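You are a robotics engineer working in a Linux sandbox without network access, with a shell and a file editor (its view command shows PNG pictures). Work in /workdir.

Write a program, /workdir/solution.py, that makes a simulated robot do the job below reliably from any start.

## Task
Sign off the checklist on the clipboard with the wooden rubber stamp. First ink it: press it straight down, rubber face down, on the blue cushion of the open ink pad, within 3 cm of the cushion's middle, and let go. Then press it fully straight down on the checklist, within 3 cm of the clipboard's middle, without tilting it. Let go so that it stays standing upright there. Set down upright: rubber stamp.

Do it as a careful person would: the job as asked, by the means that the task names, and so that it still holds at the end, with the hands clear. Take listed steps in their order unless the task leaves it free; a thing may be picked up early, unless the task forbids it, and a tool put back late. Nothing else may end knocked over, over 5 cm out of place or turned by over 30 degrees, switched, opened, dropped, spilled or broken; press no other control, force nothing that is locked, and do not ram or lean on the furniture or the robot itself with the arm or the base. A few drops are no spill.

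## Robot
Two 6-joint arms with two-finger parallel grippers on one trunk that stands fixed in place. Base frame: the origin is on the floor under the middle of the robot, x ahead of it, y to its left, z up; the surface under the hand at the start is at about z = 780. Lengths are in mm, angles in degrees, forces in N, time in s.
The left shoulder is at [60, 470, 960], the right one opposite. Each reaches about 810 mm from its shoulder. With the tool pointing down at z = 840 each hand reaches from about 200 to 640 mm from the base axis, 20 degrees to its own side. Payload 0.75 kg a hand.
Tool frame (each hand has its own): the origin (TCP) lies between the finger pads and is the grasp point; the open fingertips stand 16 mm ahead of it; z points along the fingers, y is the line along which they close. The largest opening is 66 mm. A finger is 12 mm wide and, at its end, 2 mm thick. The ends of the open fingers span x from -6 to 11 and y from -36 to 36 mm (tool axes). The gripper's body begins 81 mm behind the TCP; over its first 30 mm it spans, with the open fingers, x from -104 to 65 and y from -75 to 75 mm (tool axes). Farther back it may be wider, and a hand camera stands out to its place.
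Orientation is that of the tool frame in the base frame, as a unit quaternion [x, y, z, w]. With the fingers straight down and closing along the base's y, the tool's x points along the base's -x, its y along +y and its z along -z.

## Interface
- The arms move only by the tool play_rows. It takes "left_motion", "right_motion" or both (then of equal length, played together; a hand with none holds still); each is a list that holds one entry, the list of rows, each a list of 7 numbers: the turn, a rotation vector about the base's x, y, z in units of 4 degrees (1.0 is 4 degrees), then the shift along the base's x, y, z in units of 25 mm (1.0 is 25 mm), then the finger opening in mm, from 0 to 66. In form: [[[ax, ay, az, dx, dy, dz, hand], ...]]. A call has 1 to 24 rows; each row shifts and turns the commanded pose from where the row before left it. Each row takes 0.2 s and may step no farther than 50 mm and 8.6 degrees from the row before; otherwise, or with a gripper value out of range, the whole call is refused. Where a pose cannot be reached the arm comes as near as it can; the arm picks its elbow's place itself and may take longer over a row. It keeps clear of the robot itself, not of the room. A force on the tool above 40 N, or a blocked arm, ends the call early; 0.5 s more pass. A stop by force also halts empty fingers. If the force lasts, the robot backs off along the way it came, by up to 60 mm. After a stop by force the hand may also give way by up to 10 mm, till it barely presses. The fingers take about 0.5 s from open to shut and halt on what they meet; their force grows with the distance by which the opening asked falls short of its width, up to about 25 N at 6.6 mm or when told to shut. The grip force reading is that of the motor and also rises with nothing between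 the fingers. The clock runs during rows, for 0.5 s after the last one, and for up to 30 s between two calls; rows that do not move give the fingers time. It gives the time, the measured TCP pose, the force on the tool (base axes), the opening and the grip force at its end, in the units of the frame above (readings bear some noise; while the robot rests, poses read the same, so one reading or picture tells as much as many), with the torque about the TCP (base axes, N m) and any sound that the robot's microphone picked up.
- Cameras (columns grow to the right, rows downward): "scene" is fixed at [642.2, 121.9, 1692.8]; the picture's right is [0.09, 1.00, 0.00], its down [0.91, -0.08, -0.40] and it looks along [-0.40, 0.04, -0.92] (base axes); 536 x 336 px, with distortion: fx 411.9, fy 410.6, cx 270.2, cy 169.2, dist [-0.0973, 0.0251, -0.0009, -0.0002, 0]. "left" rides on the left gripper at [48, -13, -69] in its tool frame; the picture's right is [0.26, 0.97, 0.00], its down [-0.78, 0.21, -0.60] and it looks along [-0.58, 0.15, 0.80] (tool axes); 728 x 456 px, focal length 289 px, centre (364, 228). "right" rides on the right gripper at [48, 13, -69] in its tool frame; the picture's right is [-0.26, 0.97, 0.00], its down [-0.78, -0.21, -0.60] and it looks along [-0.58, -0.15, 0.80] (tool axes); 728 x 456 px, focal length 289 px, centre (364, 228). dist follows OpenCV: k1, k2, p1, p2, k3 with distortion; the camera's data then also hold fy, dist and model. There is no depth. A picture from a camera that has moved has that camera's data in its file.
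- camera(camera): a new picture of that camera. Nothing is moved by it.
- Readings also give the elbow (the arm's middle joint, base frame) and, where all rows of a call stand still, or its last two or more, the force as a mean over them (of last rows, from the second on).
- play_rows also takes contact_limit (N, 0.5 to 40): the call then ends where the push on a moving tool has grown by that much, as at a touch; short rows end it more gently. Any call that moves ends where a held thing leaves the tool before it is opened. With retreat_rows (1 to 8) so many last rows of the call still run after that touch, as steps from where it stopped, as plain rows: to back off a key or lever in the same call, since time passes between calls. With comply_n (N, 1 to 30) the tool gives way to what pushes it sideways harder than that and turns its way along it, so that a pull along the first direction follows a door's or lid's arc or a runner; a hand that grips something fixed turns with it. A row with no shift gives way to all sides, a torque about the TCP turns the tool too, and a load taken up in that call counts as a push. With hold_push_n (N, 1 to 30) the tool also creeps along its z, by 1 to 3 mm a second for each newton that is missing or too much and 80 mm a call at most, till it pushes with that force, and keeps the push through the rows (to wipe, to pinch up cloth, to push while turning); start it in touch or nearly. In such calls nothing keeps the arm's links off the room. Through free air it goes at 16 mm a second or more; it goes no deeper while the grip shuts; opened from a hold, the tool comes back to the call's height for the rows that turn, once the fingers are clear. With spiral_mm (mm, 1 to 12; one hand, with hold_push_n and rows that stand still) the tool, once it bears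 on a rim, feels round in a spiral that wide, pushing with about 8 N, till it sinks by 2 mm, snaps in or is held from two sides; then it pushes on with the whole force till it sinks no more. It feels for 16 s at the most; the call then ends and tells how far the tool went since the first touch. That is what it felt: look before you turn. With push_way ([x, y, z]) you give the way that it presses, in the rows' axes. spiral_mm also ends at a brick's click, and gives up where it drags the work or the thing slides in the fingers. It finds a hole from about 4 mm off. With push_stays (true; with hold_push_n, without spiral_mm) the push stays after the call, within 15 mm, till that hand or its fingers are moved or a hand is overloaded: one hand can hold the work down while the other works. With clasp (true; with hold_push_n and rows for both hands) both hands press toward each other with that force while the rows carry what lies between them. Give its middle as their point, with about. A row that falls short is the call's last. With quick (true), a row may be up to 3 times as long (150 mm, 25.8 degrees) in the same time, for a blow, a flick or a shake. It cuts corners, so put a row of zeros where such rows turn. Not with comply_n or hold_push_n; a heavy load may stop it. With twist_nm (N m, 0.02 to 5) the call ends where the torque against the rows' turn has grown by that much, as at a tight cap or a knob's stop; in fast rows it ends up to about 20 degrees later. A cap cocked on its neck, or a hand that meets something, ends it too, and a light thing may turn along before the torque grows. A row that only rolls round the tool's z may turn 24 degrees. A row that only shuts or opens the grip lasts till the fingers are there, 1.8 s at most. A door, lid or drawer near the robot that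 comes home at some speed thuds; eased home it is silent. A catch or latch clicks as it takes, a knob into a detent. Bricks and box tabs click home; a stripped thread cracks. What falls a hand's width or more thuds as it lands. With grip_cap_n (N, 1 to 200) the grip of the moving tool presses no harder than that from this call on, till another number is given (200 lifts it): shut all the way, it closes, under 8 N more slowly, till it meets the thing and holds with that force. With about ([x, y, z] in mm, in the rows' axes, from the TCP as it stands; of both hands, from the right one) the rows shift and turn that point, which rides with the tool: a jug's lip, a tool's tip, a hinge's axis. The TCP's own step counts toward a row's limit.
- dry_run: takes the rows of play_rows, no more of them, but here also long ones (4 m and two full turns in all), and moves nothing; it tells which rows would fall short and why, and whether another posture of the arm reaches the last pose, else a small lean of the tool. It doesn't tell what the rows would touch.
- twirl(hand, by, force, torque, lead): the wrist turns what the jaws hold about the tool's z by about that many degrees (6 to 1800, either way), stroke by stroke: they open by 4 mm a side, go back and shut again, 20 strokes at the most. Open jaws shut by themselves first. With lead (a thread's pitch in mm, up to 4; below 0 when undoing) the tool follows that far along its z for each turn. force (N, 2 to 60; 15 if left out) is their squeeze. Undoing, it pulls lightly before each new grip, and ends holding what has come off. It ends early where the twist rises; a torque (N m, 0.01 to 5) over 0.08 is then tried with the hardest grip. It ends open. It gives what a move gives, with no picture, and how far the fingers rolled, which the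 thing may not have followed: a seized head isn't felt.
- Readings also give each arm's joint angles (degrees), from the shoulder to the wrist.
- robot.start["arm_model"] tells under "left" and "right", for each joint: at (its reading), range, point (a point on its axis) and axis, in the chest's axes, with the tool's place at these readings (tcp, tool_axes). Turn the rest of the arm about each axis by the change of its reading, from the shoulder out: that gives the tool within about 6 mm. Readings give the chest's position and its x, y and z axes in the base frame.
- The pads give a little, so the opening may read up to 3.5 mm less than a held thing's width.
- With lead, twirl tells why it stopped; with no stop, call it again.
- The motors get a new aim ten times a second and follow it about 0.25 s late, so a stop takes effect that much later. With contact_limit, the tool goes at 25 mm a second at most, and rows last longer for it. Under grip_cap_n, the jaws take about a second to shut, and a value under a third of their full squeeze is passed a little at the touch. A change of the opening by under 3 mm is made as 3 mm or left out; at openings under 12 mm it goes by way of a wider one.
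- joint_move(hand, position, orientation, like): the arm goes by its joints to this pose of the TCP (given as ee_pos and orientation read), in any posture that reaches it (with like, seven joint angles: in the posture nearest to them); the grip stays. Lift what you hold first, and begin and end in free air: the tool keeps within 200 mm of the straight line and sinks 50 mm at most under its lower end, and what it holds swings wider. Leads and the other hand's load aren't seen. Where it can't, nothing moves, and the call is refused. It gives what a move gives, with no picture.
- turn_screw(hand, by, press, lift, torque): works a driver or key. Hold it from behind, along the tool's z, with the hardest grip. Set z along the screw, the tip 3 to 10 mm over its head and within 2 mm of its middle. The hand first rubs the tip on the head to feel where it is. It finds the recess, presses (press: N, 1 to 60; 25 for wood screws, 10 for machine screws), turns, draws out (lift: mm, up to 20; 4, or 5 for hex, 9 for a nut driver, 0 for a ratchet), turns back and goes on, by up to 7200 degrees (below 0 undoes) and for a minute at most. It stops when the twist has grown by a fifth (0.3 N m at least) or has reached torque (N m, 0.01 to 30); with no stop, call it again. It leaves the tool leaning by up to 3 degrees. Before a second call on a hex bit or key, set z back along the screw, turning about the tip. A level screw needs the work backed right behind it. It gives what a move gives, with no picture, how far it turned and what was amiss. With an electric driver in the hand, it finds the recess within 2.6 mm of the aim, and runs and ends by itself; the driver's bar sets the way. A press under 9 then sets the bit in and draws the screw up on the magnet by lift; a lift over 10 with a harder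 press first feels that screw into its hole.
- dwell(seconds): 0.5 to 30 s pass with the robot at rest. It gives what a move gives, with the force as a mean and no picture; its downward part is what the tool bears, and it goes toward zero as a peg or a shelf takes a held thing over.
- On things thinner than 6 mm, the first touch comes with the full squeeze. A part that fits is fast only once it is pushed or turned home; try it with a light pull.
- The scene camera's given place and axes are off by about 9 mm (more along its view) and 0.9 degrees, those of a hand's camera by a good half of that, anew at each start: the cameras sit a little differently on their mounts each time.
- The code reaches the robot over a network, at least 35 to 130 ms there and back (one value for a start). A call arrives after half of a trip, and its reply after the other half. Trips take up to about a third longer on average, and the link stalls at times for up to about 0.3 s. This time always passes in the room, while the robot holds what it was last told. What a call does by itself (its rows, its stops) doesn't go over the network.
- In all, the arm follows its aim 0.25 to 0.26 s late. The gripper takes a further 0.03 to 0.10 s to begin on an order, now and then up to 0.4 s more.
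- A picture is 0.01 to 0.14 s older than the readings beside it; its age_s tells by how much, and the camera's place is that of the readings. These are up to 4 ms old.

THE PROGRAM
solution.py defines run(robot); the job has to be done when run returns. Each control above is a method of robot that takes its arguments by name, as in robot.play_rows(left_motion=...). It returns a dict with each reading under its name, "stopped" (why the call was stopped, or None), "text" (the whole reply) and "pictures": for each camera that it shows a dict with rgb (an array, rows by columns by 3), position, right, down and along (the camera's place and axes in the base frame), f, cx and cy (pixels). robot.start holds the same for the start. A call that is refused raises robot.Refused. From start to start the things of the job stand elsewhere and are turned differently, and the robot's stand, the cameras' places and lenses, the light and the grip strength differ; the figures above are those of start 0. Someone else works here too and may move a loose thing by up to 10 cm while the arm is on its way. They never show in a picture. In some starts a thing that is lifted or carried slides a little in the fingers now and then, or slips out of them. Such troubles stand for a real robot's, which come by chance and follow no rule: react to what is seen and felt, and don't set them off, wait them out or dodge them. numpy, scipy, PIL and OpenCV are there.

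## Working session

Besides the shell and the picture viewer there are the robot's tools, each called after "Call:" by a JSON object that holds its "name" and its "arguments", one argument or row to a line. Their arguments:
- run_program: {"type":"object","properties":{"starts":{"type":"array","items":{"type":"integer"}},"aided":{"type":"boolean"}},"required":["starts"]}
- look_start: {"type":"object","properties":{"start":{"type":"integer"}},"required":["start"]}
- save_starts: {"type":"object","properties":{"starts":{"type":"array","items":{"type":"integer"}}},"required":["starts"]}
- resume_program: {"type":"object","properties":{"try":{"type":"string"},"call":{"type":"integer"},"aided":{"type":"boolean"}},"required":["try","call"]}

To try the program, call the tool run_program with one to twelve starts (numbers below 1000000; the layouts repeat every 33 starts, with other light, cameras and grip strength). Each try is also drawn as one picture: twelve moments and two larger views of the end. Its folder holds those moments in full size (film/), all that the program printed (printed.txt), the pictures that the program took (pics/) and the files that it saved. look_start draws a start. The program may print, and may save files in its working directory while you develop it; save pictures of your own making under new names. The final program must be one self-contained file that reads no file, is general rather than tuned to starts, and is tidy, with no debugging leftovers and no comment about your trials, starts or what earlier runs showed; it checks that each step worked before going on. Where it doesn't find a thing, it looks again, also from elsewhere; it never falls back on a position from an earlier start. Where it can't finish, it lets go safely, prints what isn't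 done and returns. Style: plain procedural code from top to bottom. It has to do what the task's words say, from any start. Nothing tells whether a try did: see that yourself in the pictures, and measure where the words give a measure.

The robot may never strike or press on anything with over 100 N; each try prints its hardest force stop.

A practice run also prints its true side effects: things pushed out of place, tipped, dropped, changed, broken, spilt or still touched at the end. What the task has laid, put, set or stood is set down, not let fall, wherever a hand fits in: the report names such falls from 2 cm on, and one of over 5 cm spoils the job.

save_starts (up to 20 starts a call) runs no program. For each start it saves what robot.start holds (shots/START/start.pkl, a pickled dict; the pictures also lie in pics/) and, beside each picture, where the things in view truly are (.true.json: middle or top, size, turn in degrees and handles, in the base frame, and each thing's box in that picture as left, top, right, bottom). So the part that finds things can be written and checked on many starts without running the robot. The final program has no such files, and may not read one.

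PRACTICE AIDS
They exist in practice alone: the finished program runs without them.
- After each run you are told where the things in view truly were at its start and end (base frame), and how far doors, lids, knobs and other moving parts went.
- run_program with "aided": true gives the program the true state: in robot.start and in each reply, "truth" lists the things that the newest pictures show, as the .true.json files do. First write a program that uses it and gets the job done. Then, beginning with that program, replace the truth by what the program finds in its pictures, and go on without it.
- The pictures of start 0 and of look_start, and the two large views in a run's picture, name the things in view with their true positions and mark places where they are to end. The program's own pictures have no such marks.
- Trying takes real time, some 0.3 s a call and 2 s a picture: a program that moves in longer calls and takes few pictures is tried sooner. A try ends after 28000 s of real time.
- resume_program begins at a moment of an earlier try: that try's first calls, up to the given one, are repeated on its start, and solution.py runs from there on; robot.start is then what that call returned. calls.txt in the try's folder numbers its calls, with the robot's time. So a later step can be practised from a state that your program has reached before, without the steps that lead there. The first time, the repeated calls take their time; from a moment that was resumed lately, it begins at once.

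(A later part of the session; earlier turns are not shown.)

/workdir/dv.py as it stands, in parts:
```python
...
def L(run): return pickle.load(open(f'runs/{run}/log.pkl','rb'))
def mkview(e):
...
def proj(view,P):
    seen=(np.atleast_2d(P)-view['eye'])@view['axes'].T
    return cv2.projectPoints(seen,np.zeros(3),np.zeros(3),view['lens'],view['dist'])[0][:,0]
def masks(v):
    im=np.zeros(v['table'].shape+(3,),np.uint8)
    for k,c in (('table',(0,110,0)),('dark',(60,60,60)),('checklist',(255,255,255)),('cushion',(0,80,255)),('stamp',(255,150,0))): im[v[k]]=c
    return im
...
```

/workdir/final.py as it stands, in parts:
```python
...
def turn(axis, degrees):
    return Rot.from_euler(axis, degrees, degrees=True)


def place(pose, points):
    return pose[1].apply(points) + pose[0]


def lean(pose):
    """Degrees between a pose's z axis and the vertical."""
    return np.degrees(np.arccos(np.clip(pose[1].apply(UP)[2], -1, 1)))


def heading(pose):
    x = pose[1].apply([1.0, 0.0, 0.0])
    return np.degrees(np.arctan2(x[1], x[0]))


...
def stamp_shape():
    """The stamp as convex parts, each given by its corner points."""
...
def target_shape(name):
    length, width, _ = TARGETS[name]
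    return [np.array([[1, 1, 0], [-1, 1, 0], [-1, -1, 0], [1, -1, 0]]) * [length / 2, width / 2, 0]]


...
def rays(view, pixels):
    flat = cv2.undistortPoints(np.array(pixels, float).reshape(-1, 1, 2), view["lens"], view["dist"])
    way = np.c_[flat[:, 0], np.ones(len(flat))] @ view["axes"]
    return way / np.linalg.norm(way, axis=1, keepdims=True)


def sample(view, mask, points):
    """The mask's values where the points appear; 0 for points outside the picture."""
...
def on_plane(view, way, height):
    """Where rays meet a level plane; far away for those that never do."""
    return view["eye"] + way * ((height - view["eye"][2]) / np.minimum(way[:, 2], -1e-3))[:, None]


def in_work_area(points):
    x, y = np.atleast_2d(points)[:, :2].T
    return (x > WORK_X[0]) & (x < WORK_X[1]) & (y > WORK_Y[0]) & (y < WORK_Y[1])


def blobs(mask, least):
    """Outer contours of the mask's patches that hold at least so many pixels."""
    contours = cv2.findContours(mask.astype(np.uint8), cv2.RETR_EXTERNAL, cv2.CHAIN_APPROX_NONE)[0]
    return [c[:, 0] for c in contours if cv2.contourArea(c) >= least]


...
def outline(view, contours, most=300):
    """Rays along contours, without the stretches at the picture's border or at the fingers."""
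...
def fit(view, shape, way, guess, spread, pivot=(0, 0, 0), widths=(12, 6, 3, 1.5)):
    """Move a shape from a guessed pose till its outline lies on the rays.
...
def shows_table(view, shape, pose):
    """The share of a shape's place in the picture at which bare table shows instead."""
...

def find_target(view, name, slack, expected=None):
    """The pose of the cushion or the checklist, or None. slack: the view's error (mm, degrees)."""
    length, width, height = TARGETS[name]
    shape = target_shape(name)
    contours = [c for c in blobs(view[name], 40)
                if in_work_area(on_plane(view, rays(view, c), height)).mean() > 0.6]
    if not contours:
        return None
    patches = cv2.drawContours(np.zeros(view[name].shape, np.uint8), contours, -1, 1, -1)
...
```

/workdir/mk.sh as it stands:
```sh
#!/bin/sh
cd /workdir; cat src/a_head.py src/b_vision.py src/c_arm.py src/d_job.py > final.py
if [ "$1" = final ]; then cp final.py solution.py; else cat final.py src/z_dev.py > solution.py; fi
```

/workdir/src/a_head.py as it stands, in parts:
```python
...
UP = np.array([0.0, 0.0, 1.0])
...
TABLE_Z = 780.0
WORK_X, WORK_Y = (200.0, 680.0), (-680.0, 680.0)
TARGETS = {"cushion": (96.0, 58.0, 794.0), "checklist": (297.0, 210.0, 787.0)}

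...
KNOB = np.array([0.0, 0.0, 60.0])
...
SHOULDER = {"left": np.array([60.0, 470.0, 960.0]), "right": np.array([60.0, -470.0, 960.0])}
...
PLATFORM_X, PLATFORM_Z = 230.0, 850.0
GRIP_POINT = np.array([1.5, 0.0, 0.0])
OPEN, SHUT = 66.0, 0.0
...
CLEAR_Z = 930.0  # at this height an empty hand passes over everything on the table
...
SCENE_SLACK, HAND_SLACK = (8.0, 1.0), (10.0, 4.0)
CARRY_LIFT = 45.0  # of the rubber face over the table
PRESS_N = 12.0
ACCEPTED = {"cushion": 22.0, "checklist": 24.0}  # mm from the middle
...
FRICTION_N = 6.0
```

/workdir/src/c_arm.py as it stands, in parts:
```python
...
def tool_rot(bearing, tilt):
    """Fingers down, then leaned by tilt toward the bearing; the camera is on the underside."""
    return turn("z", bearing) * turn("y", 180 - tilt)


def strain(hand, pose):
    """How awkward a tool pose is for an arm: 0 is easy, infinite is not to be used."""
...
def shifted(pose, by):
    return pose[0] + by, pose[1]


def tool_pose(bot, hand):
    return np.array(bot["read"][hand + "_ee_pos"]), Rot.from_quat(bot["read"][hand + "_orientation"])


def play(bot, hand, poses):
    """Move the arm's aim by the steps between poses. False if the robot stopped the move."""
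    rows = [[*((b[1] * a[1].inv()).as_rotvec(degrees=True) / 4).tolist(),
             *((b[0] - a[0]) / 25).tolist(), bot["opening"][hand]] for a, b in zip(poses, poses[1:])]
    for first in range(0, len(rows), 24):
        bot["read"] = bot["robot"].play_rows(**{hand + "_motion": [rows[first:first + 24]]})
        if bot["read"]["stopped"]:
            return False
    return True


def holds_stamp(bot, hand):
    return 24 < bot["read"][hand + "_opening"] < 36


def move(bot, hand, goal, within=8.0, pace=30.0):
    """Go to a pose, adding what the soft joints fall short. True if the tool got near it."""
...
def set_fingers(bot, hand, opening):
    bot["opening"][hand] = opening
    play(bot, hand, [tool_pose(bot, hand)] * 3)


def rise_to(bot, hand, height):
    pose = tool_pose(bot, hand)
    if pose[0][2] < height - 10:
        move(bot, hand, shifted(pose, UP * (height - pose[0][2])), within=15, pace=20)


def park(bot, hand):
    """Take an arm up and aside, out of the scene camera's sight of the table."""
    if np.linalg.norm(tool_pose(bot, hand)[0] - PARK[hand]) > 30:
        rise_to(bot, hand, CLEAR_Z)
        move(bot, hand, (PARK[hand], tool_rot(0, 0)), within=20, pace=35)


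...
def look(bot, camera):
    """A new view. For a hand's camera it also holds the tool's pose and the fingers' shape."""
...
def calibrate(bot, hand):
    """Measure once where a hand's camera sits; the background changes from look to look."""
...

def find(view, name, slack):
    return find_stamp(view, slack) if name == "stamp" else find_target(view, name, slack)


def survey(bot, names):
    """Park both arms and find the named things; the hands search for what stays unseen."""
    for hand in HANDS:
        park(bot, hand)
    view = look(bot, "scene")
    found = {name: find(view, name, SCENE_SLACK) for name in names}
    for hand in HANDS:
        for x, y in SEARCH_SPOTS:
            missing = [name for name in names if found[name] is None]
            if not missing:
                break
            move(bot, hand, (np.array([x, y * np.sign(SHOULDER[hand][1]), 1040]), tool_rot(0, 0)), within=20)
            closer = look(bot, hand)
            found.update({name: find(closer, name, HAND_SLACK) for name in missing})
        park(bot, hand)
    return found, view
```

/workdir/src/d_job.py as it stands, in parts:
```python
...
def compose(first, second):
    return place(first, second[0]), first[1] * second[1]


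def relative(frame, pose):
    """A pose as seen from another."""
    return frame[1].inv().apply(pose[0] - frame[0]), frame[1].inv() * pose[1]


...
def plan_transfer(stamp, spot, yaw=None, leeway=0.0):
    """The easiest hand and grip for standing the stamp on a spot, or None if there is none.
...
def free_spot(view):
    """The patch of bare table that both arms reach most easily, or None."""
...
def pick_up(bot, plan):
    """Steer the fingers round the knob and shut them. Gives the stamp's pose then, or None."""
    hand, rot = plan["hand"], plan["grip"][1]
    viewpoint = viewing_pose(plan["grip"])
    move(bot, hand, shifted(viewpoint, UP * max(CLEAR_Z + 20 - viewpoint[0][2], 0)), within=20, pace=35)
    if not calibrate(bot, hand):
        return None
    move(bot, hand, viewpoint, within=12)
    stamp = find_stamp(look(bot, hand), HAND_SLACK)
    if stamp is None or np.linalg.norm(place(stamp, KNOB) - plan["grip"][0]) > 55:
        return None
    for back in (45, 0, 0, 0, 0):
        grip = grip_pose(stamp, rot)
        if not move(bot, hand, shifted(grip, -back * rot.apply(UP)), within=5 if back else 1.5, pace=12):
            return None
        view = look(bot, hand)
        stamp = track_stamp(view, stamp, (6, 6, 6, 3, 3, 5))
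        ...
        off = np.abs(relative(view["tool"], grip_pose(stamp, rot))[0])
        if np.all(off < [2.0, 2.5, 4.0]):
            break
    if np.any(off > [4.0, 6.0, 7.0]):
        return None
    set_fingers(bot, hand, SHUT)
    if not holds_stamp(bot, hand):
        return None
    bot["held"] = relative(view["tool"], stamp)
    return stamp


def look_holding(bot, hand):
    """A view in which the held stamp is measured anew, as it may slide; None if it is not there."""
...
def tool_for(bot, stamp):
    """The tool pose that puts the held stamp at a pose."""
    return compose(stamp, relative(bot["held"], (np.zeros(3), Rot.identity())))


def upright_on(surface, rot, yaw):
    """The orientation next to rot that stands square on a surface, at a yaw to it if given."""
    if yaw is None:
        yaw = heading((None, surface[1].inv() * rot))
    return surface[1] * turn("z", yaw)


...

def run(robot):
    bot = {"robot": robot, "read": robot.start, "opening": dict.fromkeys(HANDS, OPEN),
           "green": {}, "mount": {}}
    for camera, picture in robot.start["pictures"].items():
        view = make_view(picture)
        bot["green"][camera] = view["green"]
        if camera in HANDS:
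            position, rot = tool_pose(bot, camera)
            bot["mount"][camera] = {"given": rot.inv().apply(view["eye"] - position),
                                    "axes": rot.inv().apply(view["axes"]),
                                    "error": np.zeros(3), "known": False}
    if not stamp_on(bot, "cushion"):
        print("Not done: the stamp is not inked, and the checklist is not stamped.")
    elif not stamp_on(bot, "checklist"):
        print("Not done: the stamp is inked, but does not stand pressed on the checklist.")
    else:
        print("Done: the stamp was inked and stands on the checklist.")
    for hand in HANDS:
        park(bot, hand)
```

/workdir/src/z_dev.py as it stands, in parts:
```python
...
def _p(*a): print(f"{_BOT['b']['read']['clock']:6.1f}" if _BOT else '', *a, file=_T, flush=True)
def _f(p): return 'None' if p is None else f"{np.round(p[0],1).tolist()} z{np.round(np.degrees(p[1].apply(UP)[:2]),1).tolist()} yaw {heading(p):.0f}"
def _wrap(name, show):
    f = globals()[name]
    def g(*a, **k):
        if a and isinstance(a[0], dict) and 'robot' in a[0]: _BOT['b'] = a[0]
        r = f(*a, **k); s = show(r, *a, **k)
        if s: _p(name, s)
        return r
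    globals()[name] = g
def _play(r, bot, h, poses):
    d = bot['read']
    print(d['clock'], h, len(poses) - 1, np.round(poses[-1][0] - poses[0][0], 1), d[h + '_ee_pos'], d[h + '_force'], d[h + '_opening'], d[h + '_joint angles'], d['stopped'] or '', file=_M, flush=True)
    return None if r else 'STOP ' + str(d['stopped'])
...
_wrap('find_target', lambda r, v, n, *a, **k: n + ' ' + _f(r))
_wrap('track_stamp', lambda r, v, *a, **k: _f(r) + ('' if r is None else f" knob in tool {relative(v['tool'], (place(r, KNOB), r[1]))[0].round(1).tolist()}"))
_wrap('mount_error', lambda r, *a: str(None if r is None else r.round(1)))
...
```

View /workdir/m.png

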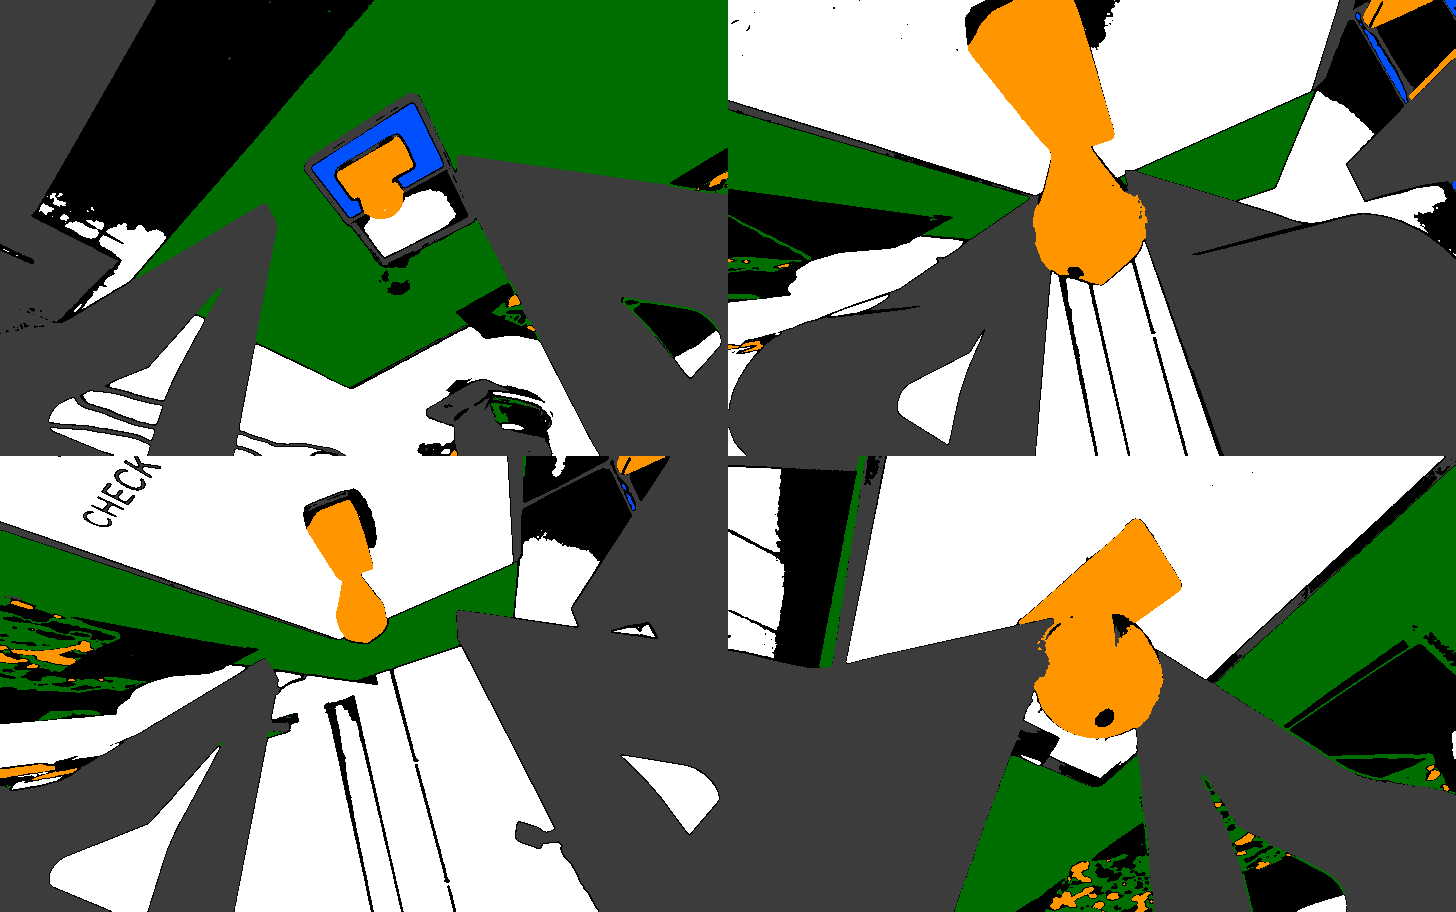

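```bash
cd /workdir && python - <<'E'
s=open('src/a_head.py').read()
s=s.replace('(297.0, 210.0, 787.0)','(297.0, 210.0, 784.0)').replace('GRIP_POINT = np.array([1.5, 0.0, 0.0])','GRIP_POINT = np.array([2.0, 0.0, 2.0])')
open('src/a_head.py','w').write(s)

s=open('src/b_vision.py').read()
a=s.index('def find_target'); 
s=s[:a]+'''def target_patches(view, name, near=None):
    """Contours of a target's colour on the table, or only of those near a point."""
    length, width, height = TARGETS[name]
    kept = []
    for contour in blobs(view[name], 40):
        points = on_plane(view, rays(view, contour), height)
        if near is None:
            belongs = in_work_area(points)
        else:
            belongs = np.linalg.norm((points - near)[:, :2], axis=1) < np.hypot(length, width) / 2 + 40
        if belongs.mean() > 0.6:
            kept.append(contour)
    return kept


def track_target(view, name, guess, spread):
    """Fit the cushion or the checklist near a guess. Gives its pose and the fit's share, or None."""
    shape = target_shape(name)
    beside_stamp = cv2.dilate(view["stamp"].astype(np.uint8), np.ones((9, 9))) > 0
    contours = [c[~beside_stamp[c[:, 1], c[:, 0]]] for c in target_patches(view, name, guess[0])]
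    way = outline(view, contours) if contours else []
    if len(way) < 30:
        return None
    pose, share, doubt = fit(view, shape, way, guess, spread, widths=(25, 12, 6, 3, 1.5))
    plausible = abs(pose[0][2] - guess[0][2]) < 4 * spread[2] and degrees_leaned(pose, guess) < 3 * spread[3]
    if share > 0.4 and plausible and doubt[:2].max() < 10 and shows_table(view, shape, pose) < 0.05:
        return pose, share
    return None


def find_target(view, name, slack):
    """The pose of the cushion or the checklist, or None. slack: the view's error (mm, degrees)."""
    length, width, height = TARGETS[name]
    contours = target_patches(view, name)
    if not contours:
        return None
    patches = cv2.drawContours(np.zeros(view[name].shape, np.uint8), contours, -1, 1, -1)

    # Slide the rectangle over a top view: onto its own colour, and off the bare table.
    cell = 5.0
    x, y = np.meshgrid(np.arange(WORK_X[0] - 100, WORK_X[1] + 100, cell),
                       np.arange(WORK_Y[0] - 100, WORK_Y[1] + 100, cell))
    grid = np.c_[x.ravel(), y.ravel(), np.full(x.size, height)]
    evidence = sample(view, patches - view["table"].astype(np.float32), grid).reshape(x.shape)
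    half = int(np.hypot(length, width) / 2 / cell) + 1
    u, v = np.meshgrid(*[np.arange(-half, half + 1) * cell] * 2)
    found = []
    for yaw in np.arange(0, 180, 5):
        cos, sin = np.cos(np.radians(yaw)), np.sin(np.radians(yaw))
        kernel = (np.abs(u * cos + v * sin) < length / 2) & (np.abs(v * cos - u * sin) < width / 2)
        score = cv2.filter2D(evidence.astype(np.float32), -1, kernel.astype(np.float32)).ravel()
        found.append((score.max(), yaw, grid[score.argmax()]))
    _, yaw, middle = max(found, key=lambda entry: entry[0])
    spread = (60, 60, slack[0], slack[1], slack[1], 30)
    fits = [track_target(view, name, (middle, turn("z", yaw + quarter)), spread) for quarter in (0, 90)]
    return max(filter(None, fits), key=lambda entry: entry[1], default=(None,))[0]


def resting_poses():
    """The ways in which the stamp can stand or lie, each with the height of its face's middle."""
    ways = [(turn("z", yaw), 0.0) for yaw in range(0, 180, 45)]
    ways += [(turn("z", yaw) * turn("x", 90), 15.5) for yaw in range(0, 360, 45)]
    ways += [(turn("z", yaw) * turn("y", 106), 30.0) for yaw in range(0, 360, 45)]
    return ways


def find_stamp(view, slack, floor=TABLE_Z):
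    """The pose of the stamp where it stands or lies at about a height, or None."""
    shape, middle = stamp_shape(), np.array([0.0, 0.0, 35.0])
    best, best_share = None, 0.55
    for contour in blobs(view["stamp"], 30):
        moments = cv2.moments(contour)
        sight = rays(view, [[moments["m10"] / moments["m00"], moments["m01"] / moments["m00"]]])
        spot = on_plane(view, sight, floor + 35)[0]
        area = moments["m00"] * (np.linalg.norm(spot - view["eye"]) / view["lens"][0, 0]) ** 2
        way = outline(view, [contour])
        if not (in_work_area(spot)[0] and 900 < area < 12000 and len(way) > 25):
            continue
        for rest, foot in resting_poses():
            offset = rest.apply(middle)
            guess = (on_plane(view, sight, floor + foot + offset[2])[0] - offset, rest)
            if lean(guess) > 45 and best_share > 0.7 and lean(best) < 45:
                break
            pose, share, _ = fit(view, shape, way, guess, (30, 30, slack[0], slack[1], slack[1], 30), middle)
            if (share > best_share and abs(pose[0][2] - guess[0][2]) < 4 * slack[0] + 15
                    and shows_table(view, shape, pose) < 0.08):
                best, best_share = pose, share
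    return best
'''
s=s.replace('''def heading(pose):''','''def degrees_leaned(first, second):
    return lean((None, first[1].inv() * second[1]))


def heading(pose):''')
open('src/b_vision.py','w').write(s)

s=open('src/d_job.py').read()
a=s.index('def upright_on'); b=s.index('def run(robot)')
s=s[:a]+'''def inspect(bot, plan, name, surface):
    """Look at a target with the empty hand from over its place. Gives its pose as the hand sees it."""
    hand = plan["hand"]
    way = (surface[0] - SHOULDER[hand]) * [1, 1, 0]
    bearing = np.degrees(np.arctan2(way[1], way[0]))
    for distance in (210, 170, 250) if name == "checklist" else (130, 170, 210):
        poses = [(surface[0] - tool_rot(bearing, tilt).apply([0, 0, distance]), tool_rot(bearing, tilt))
                 for tilt in range(-20, 45, 5)]
        pose = min(poses, key=lambda p: strain(hand, p) + abs(degrees_leaned(p, (None, turn("x", 180)))) / 3)
        rise_to(bot, hand, CLEAR_Z)
        move(bot, hand, pose, within=15, pace=35)
        if not calibrate(bot, hand):
            return None
        seen = find_target(look(bot, hand), name, HAND_SLACK)
        if seen is not None:
            return same_way(seen, surface)
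    return None


def same_way(pose, like):
    """A rectangle's pose, turned end for end if that brings it nearer to another's."""
    return pose[0], pose[1] * turn("z", 180 * round(heading(relative(like, pose)) / 180))


def line_up(bot, plan, name, surface):
    """Bring the rubber face square and close over its place. Gives the gap left, or None."""
    hand = plan["hand"]
    yaw = heading((None, surface[1].inv() * plan["rot"]))
    for gap in (CARRY_LIFT - 10, 20, 20, 20, 20, 20):
        spot = (surface[0] + plan["short"], surface[1] * turn("z", yaw))
        goal = tool_for(bot, shifted(spot, gap * surface[1].apply(UP)))
        if not move(bot, hand, goal, within=2.5 if gap == 20 else 8, pace=18):
            return None
        view = look_holding(bot, hand)
        if view is None:
            return None
        if name in TARGETS:
            seen = track_target(view, name, surface, (6, 6, 4, 1, 1, 2))
            if seen is None:
                return None
            surface = seen[0]
        spot = (surface[0] + plan["short"], surface[1] * turn("z", yaw))
        there = relative(spot, compose(view["tool"], bot["held"]))
        if np.hypot(*there[0][:2]) < 4 and lean(there) < 2 and gap == 20:
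            break
    return there[0][2] if np.hypot(*there[0][:2]) < 9 and lean(there) < 5 else None


def press_down(bot, hand, gap, force):
    """Lower the stamp straight down till it bears with a force, then take that force off."""
    top = tool_pose(bot, hand)[0][2]
    anchor, free_air, loading = tool_pose(bot, hand), FRICTION_N, []
    for _ in range(40):
        now = tool_pose(bot, hand)
        aim = (np.array([*(anchor[0][:2] + now[0][:2]) / 2, now[0][2] - 4]), anchor[1])
        if not play(bot, hand, [now, aim]) or not holds_stamp(bot, hand):
            return False
        after, push = tool_pose(bot, hand), bot["read"][hand + "_force"][2]
        sunk, depth = now[0][2] - after[0][2], top - after[0][2]
        if sunk > 2.8 and depth < gap:
            free_air = push
        if push < free_air + 2 or depth < gap - 10:
            loading = []
        else:
            loading.append((aim, now))
        if loading and (push > free_air + force or depth > gap + 16):
            break
    pressed = bool(loading) and push > free_air + force / 2
    play(bot, hand, [after] * 3)
    globals().get("DEBUG", lambda *a: 0)(bot, hand)
    back = [after]
    for aim, now in reversed(loading):
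        back.append((back[-1][0] + now[0] - aim[0], now[1] * aim[1].inv() * back[-1][1]))
    return play(bot, hand, back) and pressed and holds_stamp(bot, hand)


def let_go(bot, hand):
    """Open the fingers and lift them straight off the knob."""
    set_fingers(bot, hand, OPEN)
    pose = tool_pose(bot, hand)
    move(bot, hand, shifted(pose, 50 * UP), within=12, pace=10)


def stands_on(stamp, target, name):
    """Whether the stamp stands upright near the target's middle."""
    there = relative(target, stamp)
    return bool(np.hypot(*there[0][:2]) < ACCEPTED[name] and lean(there) < 10)


def transfer(bot, plan, name, surface):
    """Carry the stamp to a surface and press it down. True if it was pressed and let go there."""
    hand = plan["hand"]
    if name in TARGETS:
        seen = inspect(bot, plan, name, surface)
        if seen is None or np.linalg.norm((seen[0] - surface[0])[:2]) > 55:
            return False
        surface = seen
    stamp = pick_up(bot, plan)
    if stamp is None:
        let_go(bot, hand)
        return False
    if name not in TARGETS:
        surface = shifted(surface, (place(stamp, KNOB) - plan["grip"][0]) * [1, 1, 0])
    lifted = shifted(tool_pose(bot, hand), (CARRY_LIFT - 7) * UP)
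    gap = None
    if move(bot, hand, lifted, within=8, pace=10):
        gap = line_up(bot, plan, name, surface)
    pressed = gap is not None and press_down(bot, hand, gap, PRESS_N if name in TARGETS else 3.0)
    if not pressed and holds_stamp(bot, hand):
        move(bot, hand, lifted, pace=18)
        press_down(bot, hand, CARRY_LIFT - 7, 3.0)
    let_go(bot, hand)
    return pressed


def stamp_on(bot, name):
    """Press the stamp on a target and leave it standing there. True once that is seen."""
    pressed = False
    for _ in range(5):
        found, view = survey(bot, ("stamp", name), TARGETS[name][2] if pressed else TABLE_Z + 7)
        stamp, target = found["stamp"], found[name]
        if stamp is None or target is None:
            print("Cannot find the", "stamp." if stamp is None else name + ".")
            return False
        if pressed and stands_on(stamp, target, name):
            return True
        surface = (np.array([*target[0][:2], TARGETS[name][2]]), turn("z", heading(target)))
        if name == "cushion":
            plan = plan_transfer(stamp, surface[0], yaw=heading(target))
        else:
            plan = plan_transfer(stamp, surface[0], leeway=12.0)
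        pressed = plan is not None and transfer(bot, plan, name, surface)
        if plan is None:
            spot = free_spot(view)
            plan = None if spot is None else plan_transfer(stamp, spot)
            if plan is None:
                print("No arm can take the stamp toward the", name + ".")
                return False
            transfer(bot, plan, "table", (spot, Rot.identity()))
    return False


'''+s[b:]
s=s.replace('''    bot["held"] = relative(view["tool"], stamp)
    return stamp
''','''    bot["held"] = relative(view["tool"], stamp)
    return stamp if look_holding(bot, hand) else None
''')
s=s.replace('''    move(bot, hand, shifted(viewpoint, UP * max(CLEAR_Z + 20''','''    rise_to(bot, hand, CLEAR_Z)
    move(bot, hand, shifted(viewpoint, UP * max(CLEAR_Z + 20''')
s=s.replace('stamp = find_stamp(look(bot, hand), HAND_SLACK)','stamp = find_stamp(look(bot, hand), HAND_SLACK, TABLE_Z + 7)')
open('src/d_job.py','w').write(s)

s=open('src/c_arm.py').read()
s=s.replace('''def find(view, name, slack):
    return find_stamp(view, slack) if''','''def find(view, name, slack, floor):
    return find_stamp(view, slack, floor) if''').replace('def survey(bot, names):','def survey(bot, names, floor):').replace('find(view, name, SCENE_SLACK)','find(view, name, SCENE_SLACK, floor)').replace('find(closer, name, HAND_SLACK)','find(closer, name, HAND_SLACK, floor)')
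s=s.replace('''    for first in range(0, len(rows), 24):''','''    for first in range(0, len(rows), 24):''')
open('src/c_arm.py','w').write(s)

s=open('src/z_dev.py').read()
s=s.replace('''d['stopped'] or '', file=_M''','''d['stopped'] or '', _tr(d), file=_M''')
s=s.replace('''def _play(''','''def _tr(d):
    t = [x for x in d.get('truth', []) if x['name'] == 'rubber stamp']
    return f"T {t[0]['centre']} {t[0]['yaw']} tilt {t[0]['tilt']}" if t else ''
def DEBUG(bot, hand):
    held = bot['held']; _p('pressed: force', bot['read'][hand + '_force']); look_holding(bot, hand); bot['held'] = held
def _play(''')
s=s.replace('''_wrap('track_stamp\'''','''_wrap('track_target', lambda r, v, n, g, sp: None if sp[0] > 30 else n + ' ' + (f'{_f(r[0])} share {r[1]:.2f}' if r else 'None'))
_wrap('track_stamp\'''')
s=s.replace(".round(1).tolist()}\"))",".round(1).tolist()} {relative(v['tool'], r)[1].apply(UP).__mul__(57.3).round(1)[:2].tolist()}\"))")
s=s.replace("d[h + '_joint angles'], d['stopped']","np.round(np.degrees(tool_pose(bot, h)[1].apply(UP)[:2]), 1), d['stopped']")
open('src/z_dev.py','w').write(s)
E
./mk.sh; python -m pyflakes final.py 2>/dev/null; python -c "import final"
```

```text
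(no output)
```

Call:
{"name": "run_program", "arguments": {
  "starts": [6,0,23],
  "aided": true
}}

```text
start 6: the program ran to its end; ended at 173 s after 146 calls; force stops 0; side effects: none; picture: runs/009_start6/film.png
truly, at the start (base frame, mm): rubber stamp middle [436.0, -122.0, 819.0], turned -90.0 degrees; ink pad top [367.0, -327.0, 794.0], turned -101.0 degrees; clipboard middle [399.0, 110.0, 789.0], turned -178.0 degrees; ink pad middle [403.0, -334.0, 788.0], turned -101.0 degrees
truly, at the end (base frame, mm): rubber stamp middle [358.0, -321.0, 833.0], turned -106.0 degrees; ink pad top [367.0, -327.0, 794.0], turned -101.0 degrees; clipboard middle [399.0, 110.0, 789.0], turned -178.0 degrees; ink pad middle [403.0, -334.0, 788.0], turned -101.0 degrees
Not done: the stamp is inked, but does not stand pressed on the checklist.

start 0: the program ran to its end; ended at 282 s after 220 calls; force stops 0; side effects: none; picture: runs/009_start0/film.png
truly, at the start (base frame, mm): rubber stamp middle [501.0, 71.0, 819.0], turned -90.0 degrees; ink pad top [403.0, -83.0, 794.0], turned 157.0 degrees; clipboard middle [367.0, 343.0, 789.0], turned 3.0 degrees; ink pad middle [389.0, -116.0, 788.0], turned 157.0 degrees
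truly, at the end (base frame, mm): rubber stamp middle [407.0, -83.0, 833.0], turned -32.0 degrees; ink pad top [403.0, -83.0, 794.0], turned 157.0 degrees; clipboard middle [367.0, 343.0, 789.0], turned 3.0 degrees
Not done: the stamp is inked, but does not stand pressed on the checklist.

start 23: the program ran to its end; ended at 180 s after 151 calls; force stops 0; side effects: none; picture: runs/009_start23/film.png
truly, at the start (base frame, mm): rubber stamp middle [529.0, 175.0, 819.0], turned -90.0 degrees; ink pad top [436.0, 34.0, 794.0], turned 168.0 degrees; clipboard middle [500.0, 372.0, 789.0], turned 106.0 degrees; ink pad middle [429.0, -1.0, 788.0], turned 168.0 degrees
truly, at the end (base frame, mm): rubber stamp middle [491.0, 370.0, 823.0], turned -2.0 degrees; ink pad top [436.0, 34.0, 794.0], turned 168.0 degrees; clipboard middle [500.0, 372.0, 789.0], turned 106.0 degrees
Done: the stamp was inked and stands on the checklist.
```

```bash
cd /workdir && sed -i 's/^/ /' /dev/null; cut -c1-150 runs/009_start6/trace.txt | sed -n '1,52p'; echo; cut -c1-150 runs/009_start0/trace.txt | sed -n '1,64p'
```

```text
   6.6 PIC 0 scene true stamp [436.0, -122.0, 819.0] yaw -90.0 tilt 0
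   6.6 find_stamp [442.2, -118.9, 785.0] z[-0.3, -0.0] yaw 92
   6.6 find_target cushion [372.8, -318.3, 798.0] z[-0.2, 0.1] yaw 78
   6.6 plan_transfer right tilt 0 cost 1 grip [444.2, -119.4, 849.0] z[0.0, -0.0] yaw 167 end yaw 78
  10.4 PIC 1 right true stamp [436.0, -122.0, 819.0] yaw -90.0 tilt 0
  10.4 mount_error [ 2.6  0.5 -2.5]
  10.4 PIC 2 right true stamp [436.0, -122.0, 819.0] yaw -90.0 tilt 0
  10.4 find_target cushion [369.5, -324.8, 801.9] z[-6.9, 2.8] yaw 82
  13.5 PIC 3 right true stamp [436.0, -122.0, 819.0] yaw -90.0 tilt 0
  13.5 find_stamp [441.1, -114.7, 779.3] z[-2.9, -0.5] yaw 94
  16.2 PIC 4 right true stamp [436.0, -122.0, 819.0] yaw -90.0 tilt 0
  16.2 track_stamp [439.2, -116.6, 778.5] z[-2.7, -0.5] yaw 94 knob in tool [1.4, -1.2, 45.3] [2.6, -0.9]
  20.7 PIC 5 right true stamp [436.0, -122.0, 819.0] yaw -90.0 tilt 0
  20.7 track_stamp [437.9, -116.9, 778.7] z[-2.5, -0.7] yaw 94 knob in tool [1.7, 0.1, 2.0] [2.7, -1.5]
  22.4 set_fingers 0.0 -> 28.3 at [438.0, -116.9, 840.4]
  22.4 PIC 6 right true stamp [436.0, -121.0, 819.0] yaw -90.0 tilt 0
  22.4 track_stamp [438.7, -115.6, 779.5] z[-3.8, -0.7] yaw 94 knob in tool [2.8, -0.3, 1.2] [3.6, -1.5]
  29.7 PIC 7 right true stamp [358.0, -326.0, 876.0] yaw -107.0 tilt 4
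  29.7 track_stamp [364.4, -325.8, 836.1] z[-6.6, 3.0] yaw 77 knob in tool [1.8, -0.4, 2.2] [3.3, -1.2]
  29.7 track_target cushion [367.0, -322.0, 800.3] z[-7.2, 2.3] yaw 83 share 0.89
  30.6 PIC 8 right true stamp [359.0, -322.0, 860.0] yaw -106.0 tilt 5
  30.6 track_stamp [365.6, -321.1, 820.8] z[-7.9, 2.1] yaw 79 knob in tool [2.0, -0.7, 2.1] [3.6, -1.5]
  30.6 track_target cushion [366.9, -321.6, 799.8] z[-7.0, 2.2] yaw 83 share 0.86
  30.6 line_up 21.052509205883087
  38.1 pressed: force [2.7, 1.3, 18.7]
  38.1 PIC 9 right true stamp [362.0, -321.0, 834.0] yaw -106.0 tilt 2
  38.1 track_stamp [368.8, -319.1, 793.3] z[-6.5, 0.5] yaw 79 knob in tool [1.6, -0.8, 2.5] [0.8, -1.1]
  39.2 press_down (np.float64(21.052509205883087), 12.0) True at [361.8, -319.3, 855.8]
  40.3 set_fingers 66.0 -> 66.0 at [360.9, -319.6, 855.6]
  43.0 transfer cushion True
  46.7 PIC 10 scene true stamp [360.0, -322.0, 833.0] yaw -106.0 tilt 0
  46.7 find_stamp [604.3, 566.6, 794.0] z[0.1, -0.0] yaw 54
  46.7 find_target cushion [373.5, -318.3, 797.2] z[-0.1, 0.1] yaw 78
  46.7 stands_on False
  46.7 plan_transfer None
  46.7 free_spot [ 335. -120.  780.]
  46.7 plan_transfer left tilt 30 cost 49 grip [604.9, 566.2, 849.7] z[23.1, -16.9] yaw 144 end yaw 30
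  50.2 PIC 11 left true stamp [360.0, -322.0, 833.0] yaw -106.0 tilt 0
  50.2 mount_error [-3.8  1.1  5. ]
  51.5 PIC 12 left true stamp [360.0, -322.0, 833.0] yaw -106.0 tilt 0
  51.5 find_stamp [563.8, 687.1, 841.8] z[-2.1, -57.2] yaw -2
  53.7 set_fingers 66.0 -> 66.0 at [551.2, 608.2, 916.5]
  56.6 transfer table False
  59.7 PIC 13 scene true stamp [360.0, -322.0, 833.0] yaw -106.0 tilt 0
  59.7 find_stamp [362.3, -315.0, 787.0] z[0.1, -0.1] yaw 17
  59.7 find_target cushion [373.4, -318.5, 797.1] z[-0.1, 0.1] yaw 78
  59.7 plan_transfer right tilt 0 cost 3 grip [364.3, -315.4, 849.0] z[0.0, -0.0] yaw 167 end yaw 78
  63.3 PIC 14 right true stamp [360.0, -322.0, 833.0] yaw -106.0 tilt 0
  63.3 find_target cushion [369.4, -324.1, 801.2] z[-6.2, 3.2] yaw 83
  66.0 PIC 15 right true stamp [360.0, -322.0, 833.0] yaw -106.0 tilt 0
  66.0 find_stamp [371.2, -319.4, 786.8] z[-3.3, 0.1] yaw 78
  68.6 PIC 16 right true stamp [360.0, -322.0, 833.0] yaw -106.0 tilt 0

   7.1 PIC 0 scene true stamp [501.0, 71.0, 819.0] yaw -90.0 tilt 0
   7.1 find_stamp [494.5, 58.2, 786.6] z[0.2, 0.1] yaw 91
   7.1 find_target cushion [403.1, -91.6, 813.3] z[0.6, 0.7] yaw 157
   7.1 plan_transfer left tilt 40 cost 67 grip [494.5, 57.9, 849.8] z[0.3, -36.8] yaw 91 end yaw 145
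  12.3 PIC 1 left true stamp [501.0, 71.0, 819.0] yaw -90.0 tilt 0
  12.3 mount_error [ 1.9 -1.1  3.8]
  12.3 PIC 2 left true stamp [501.0, 71.0, 819.0] yaw -90.0 tilt 0
  12.3 find_target cushion [398.2, -78.7, 800.0] z[-0.2, -0.2] yaw 155
  18.8 PIC 3 left true stamp [501.0, 71.0, 819.0] yaw -90.0 tilt 0
  18.8 find_stamp [501.6, 72.8, 776.3] z[-1.7, -1.8] yaw 89
  21.6 PIC 4 left true stamp [501.0, 71.0, 819.0] yaw -90.0 tilt 0
  21.6 track_stamp [501.7, 71.7, 777.0] z[-1.5, -1.8] yaw 89 knob in tool [0.8, -1.1, 46.8] [-38.1, -1.5]
  24.1 PIC 5 left true stamp [501.0, 71.0, 819.0] yaw -90.0 tilt 0
  24.1 track_stamp [501.3, 71.0, 777.7] z[-1.5, -1.9] yaw 89 knob in tool [0.6, -0.2, 2.5] [-38.3, -1.5]
  25.7 set_fingers 0.0 -> 27.9 at [500.7, 68.0, 840.6]
  25.7 PIC 6 left true stamp [502.0, 70.0, 819.0] yaw -90.0 tilt 1
  25.7 track_stamp [501.2, 69.8, 777.8] z[-0.5, -2.1] yaw 89 knob in tool [0.5, 0.5, 3.0] [-38.6, -0.5]
  34.4 PIC 7 left true stamp [397.0, -74.0, 869.0] yaw -33.0 tilt 1
  34.4 track_stamp [397.2, -77.5, 830.2] z[-0.6, -0.6] yaw 145 knob in tool [0.6, 0.1, 3.1] [-38.2, -1.2]
  34.4 track_target cushion [395.9, -81.8, 800.1] z[-0.1, -0.2] yaw 155 share 1.00
  36.2 PIC 8 left true stamp [397.0, -77.0, 859.0] yaw -33.0 tilt 2
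  36.2 track_stamp [396.9, -81.4, 819.7] z[0.5, -0.1] yaw 145 knob in tool [-0.1, 0.4, 3.6] [-38.7, -1.0]
  36.2 track_target cushion [395.8, -82.3, 799.7] z[-0.2, -0.7] yaw 155 share 1.00
  36.2 line_up 19.961840783498378
  48.1 pressed: force [-2.2, 2.5, 15.8]
  48.1 PIC 9 left true stamp [398.0, -79.0, 833.0] yaw -33.0 tilt 1
  48.1 track_stamp [397.8, -82.7, 793.7] z[0.7, -0.6] yaw 145 knob in tool [-0.3, 0.5, 3.8] [-39.3, -1.1]
  50.8 press_down (np.float64(19.961840783498378), 12.0) True at [395.7, -81.4, 856.6]
  52.0 set_fingers 66.0 -> 66.0 at [395.2, -79.6, 855.3]
  55.0 transfer cushion True
  61.9 PIC 10 scene true stamp [397.0, -77.0, 833.0] yaw -33.0 tilt 0
  61.9 find_stamp [388.9, -95.1, 788.3] z[0.4, 0.5] yaw 146
  61.9 find_target cushion [402.8, -91.7, 810.8] z[0.5, 0.5] yaw 156
  61.9 stands_on True
  61.9 PIC 11 scene true stamp [397.0, -77.0, 833.0] yaw -33.0 tilt 0
  61.9 find_stamp [386.1, -95.8, 781.0] z[0.4, 0.4] yaw 144
  61.9 find_target checklist [357.1, 321.7, 777.6] z[-0.0, 0.6] yaw 94
  61.9 plan_transfer left tilt 30 cost 57 grip [386.4, -96.5, 849.7] z[11.8, -26.1] yaw 114 end yaw 120
  65.8 PIC 12 left true stamp [397.0, -77.0, 833.0] yaw -33.0 tilt 0
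  65.8 find_target checklist [364.3, 345.5, 793.1] z[-1.6, 2.3] yaw 91
  69.9 PIC 13 left true stamp [397.0, -77.0, 833.0] yaw -33.0 tilt 0
  69.9 find_stamp [401.6, -84.5, 791.2] z[-2.1, 0.6] yaw 143
  73.7 PIC 14 left true stamp [397.0, -77.0, 833.0] yaw -33.0 tilt 0
  73.7 track_stamp [399.7, -82.5, 792.0] z[-2.1, 1.5] yaw 145 knob in tool [3.0, -0.6, 44.0] [-26.5, -1.5]
  76.1 PIC 15 left true stamp [397.0, -77.0, 833.0] yaw -33.0 tilt 0
  76.1 track_stamp [399.3, -82.5, 793.6] z[-2.4, 1.6] yaw 145 knob in tool [2.0, -1.1, 0.5] [-26.9, -1.3]
  77.6 set_fingers 0.0 -> 27.5 at [399.3, -83.6, 855.4]
  77.6 PIC 16 left true stamp [399.0, -78.0, 833.0] yaw -33.0 tilt 0
  77.6 track_stamp None
  79.0 set_fingers 66.0 -> 66.0 at [399.1, -83.7, 855.3]
  82.0 transfer checklist False
  88.8 PIC 17 scene true stamp [399.0, -78.0, 833.0] yaw -33.0 tilt 0
  88.8 find_stamp [388.6, -97.0, 781.2] z[0.4, 0.5] yaw 146
  88.8 find_target checklist [357.0, 321.6, 777.4] z[0.0, 0.6] yaw 94
  88.8 plan_transfer left tilt 30 cost 59 grip [389.0, -97.7, 849.7] z[12.7, -25.7] yaw 116 end yaw 120
  92.2 PIC 18 left true stamp [399.0, -78.0, 833.0] yaw -33.0 tilt 0
  92.2 find_target checklist [364.7, 345.5, 793.1] z[-1.5, 2.3] yaw 91
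  96.3 PIC 19 left true stamp [399.0, -78.0, 833.0] yaw -33.0 tilt 0
  96.3 find_stamp [403.2, -85.1, 791.9] z[-3.4, 1.9] yaw 144
  99.9 PIC 20 left true stamp [399.0, -78.0, 833.0] yaw -33.0 tilt 0
  99.9 track_stamp [401.3, -82.7, 792.5] z[-2.4, 1.6] yaw 145 knob in tool [2.7, -0.5, 45.4] [-26.0, -1.4]
 106.6 PIC 21 left true stamp [399.0, -78.0, 833.0] yaw -33.0 tilt 0
 106.6 track_stamp None
 107.8 set_fingers 66.0 -> 66.0 at [399.3, -83.6, 854.9]sed: couldn't edit /dev/null: not a regular file
```

```bash
cd /workdir && python - <<'E'
from dv import *
a=L('009_start6'); b=L('009_start0')
ims=[]
v=mkview(a[10]); p=a[10]['pic']['rgb']; m=masks(v)
u=proj(v,[[360,-322,820]])[0].astype(int)
c=lambda im:cv2.resize(im[u[1]-30:u[1]+30,u[0]-24:u[0]+24],(364,456),interpolation=cv2.INTER_NEAREST)
ims+= [p, np.hstack([c(p),c(m)])]
for i in (16,21):
    ims+=[b[i]['pic']['rgb'],masks(mkview(b[i]))]
grid(ims)
E
```

```text
(no output)
```

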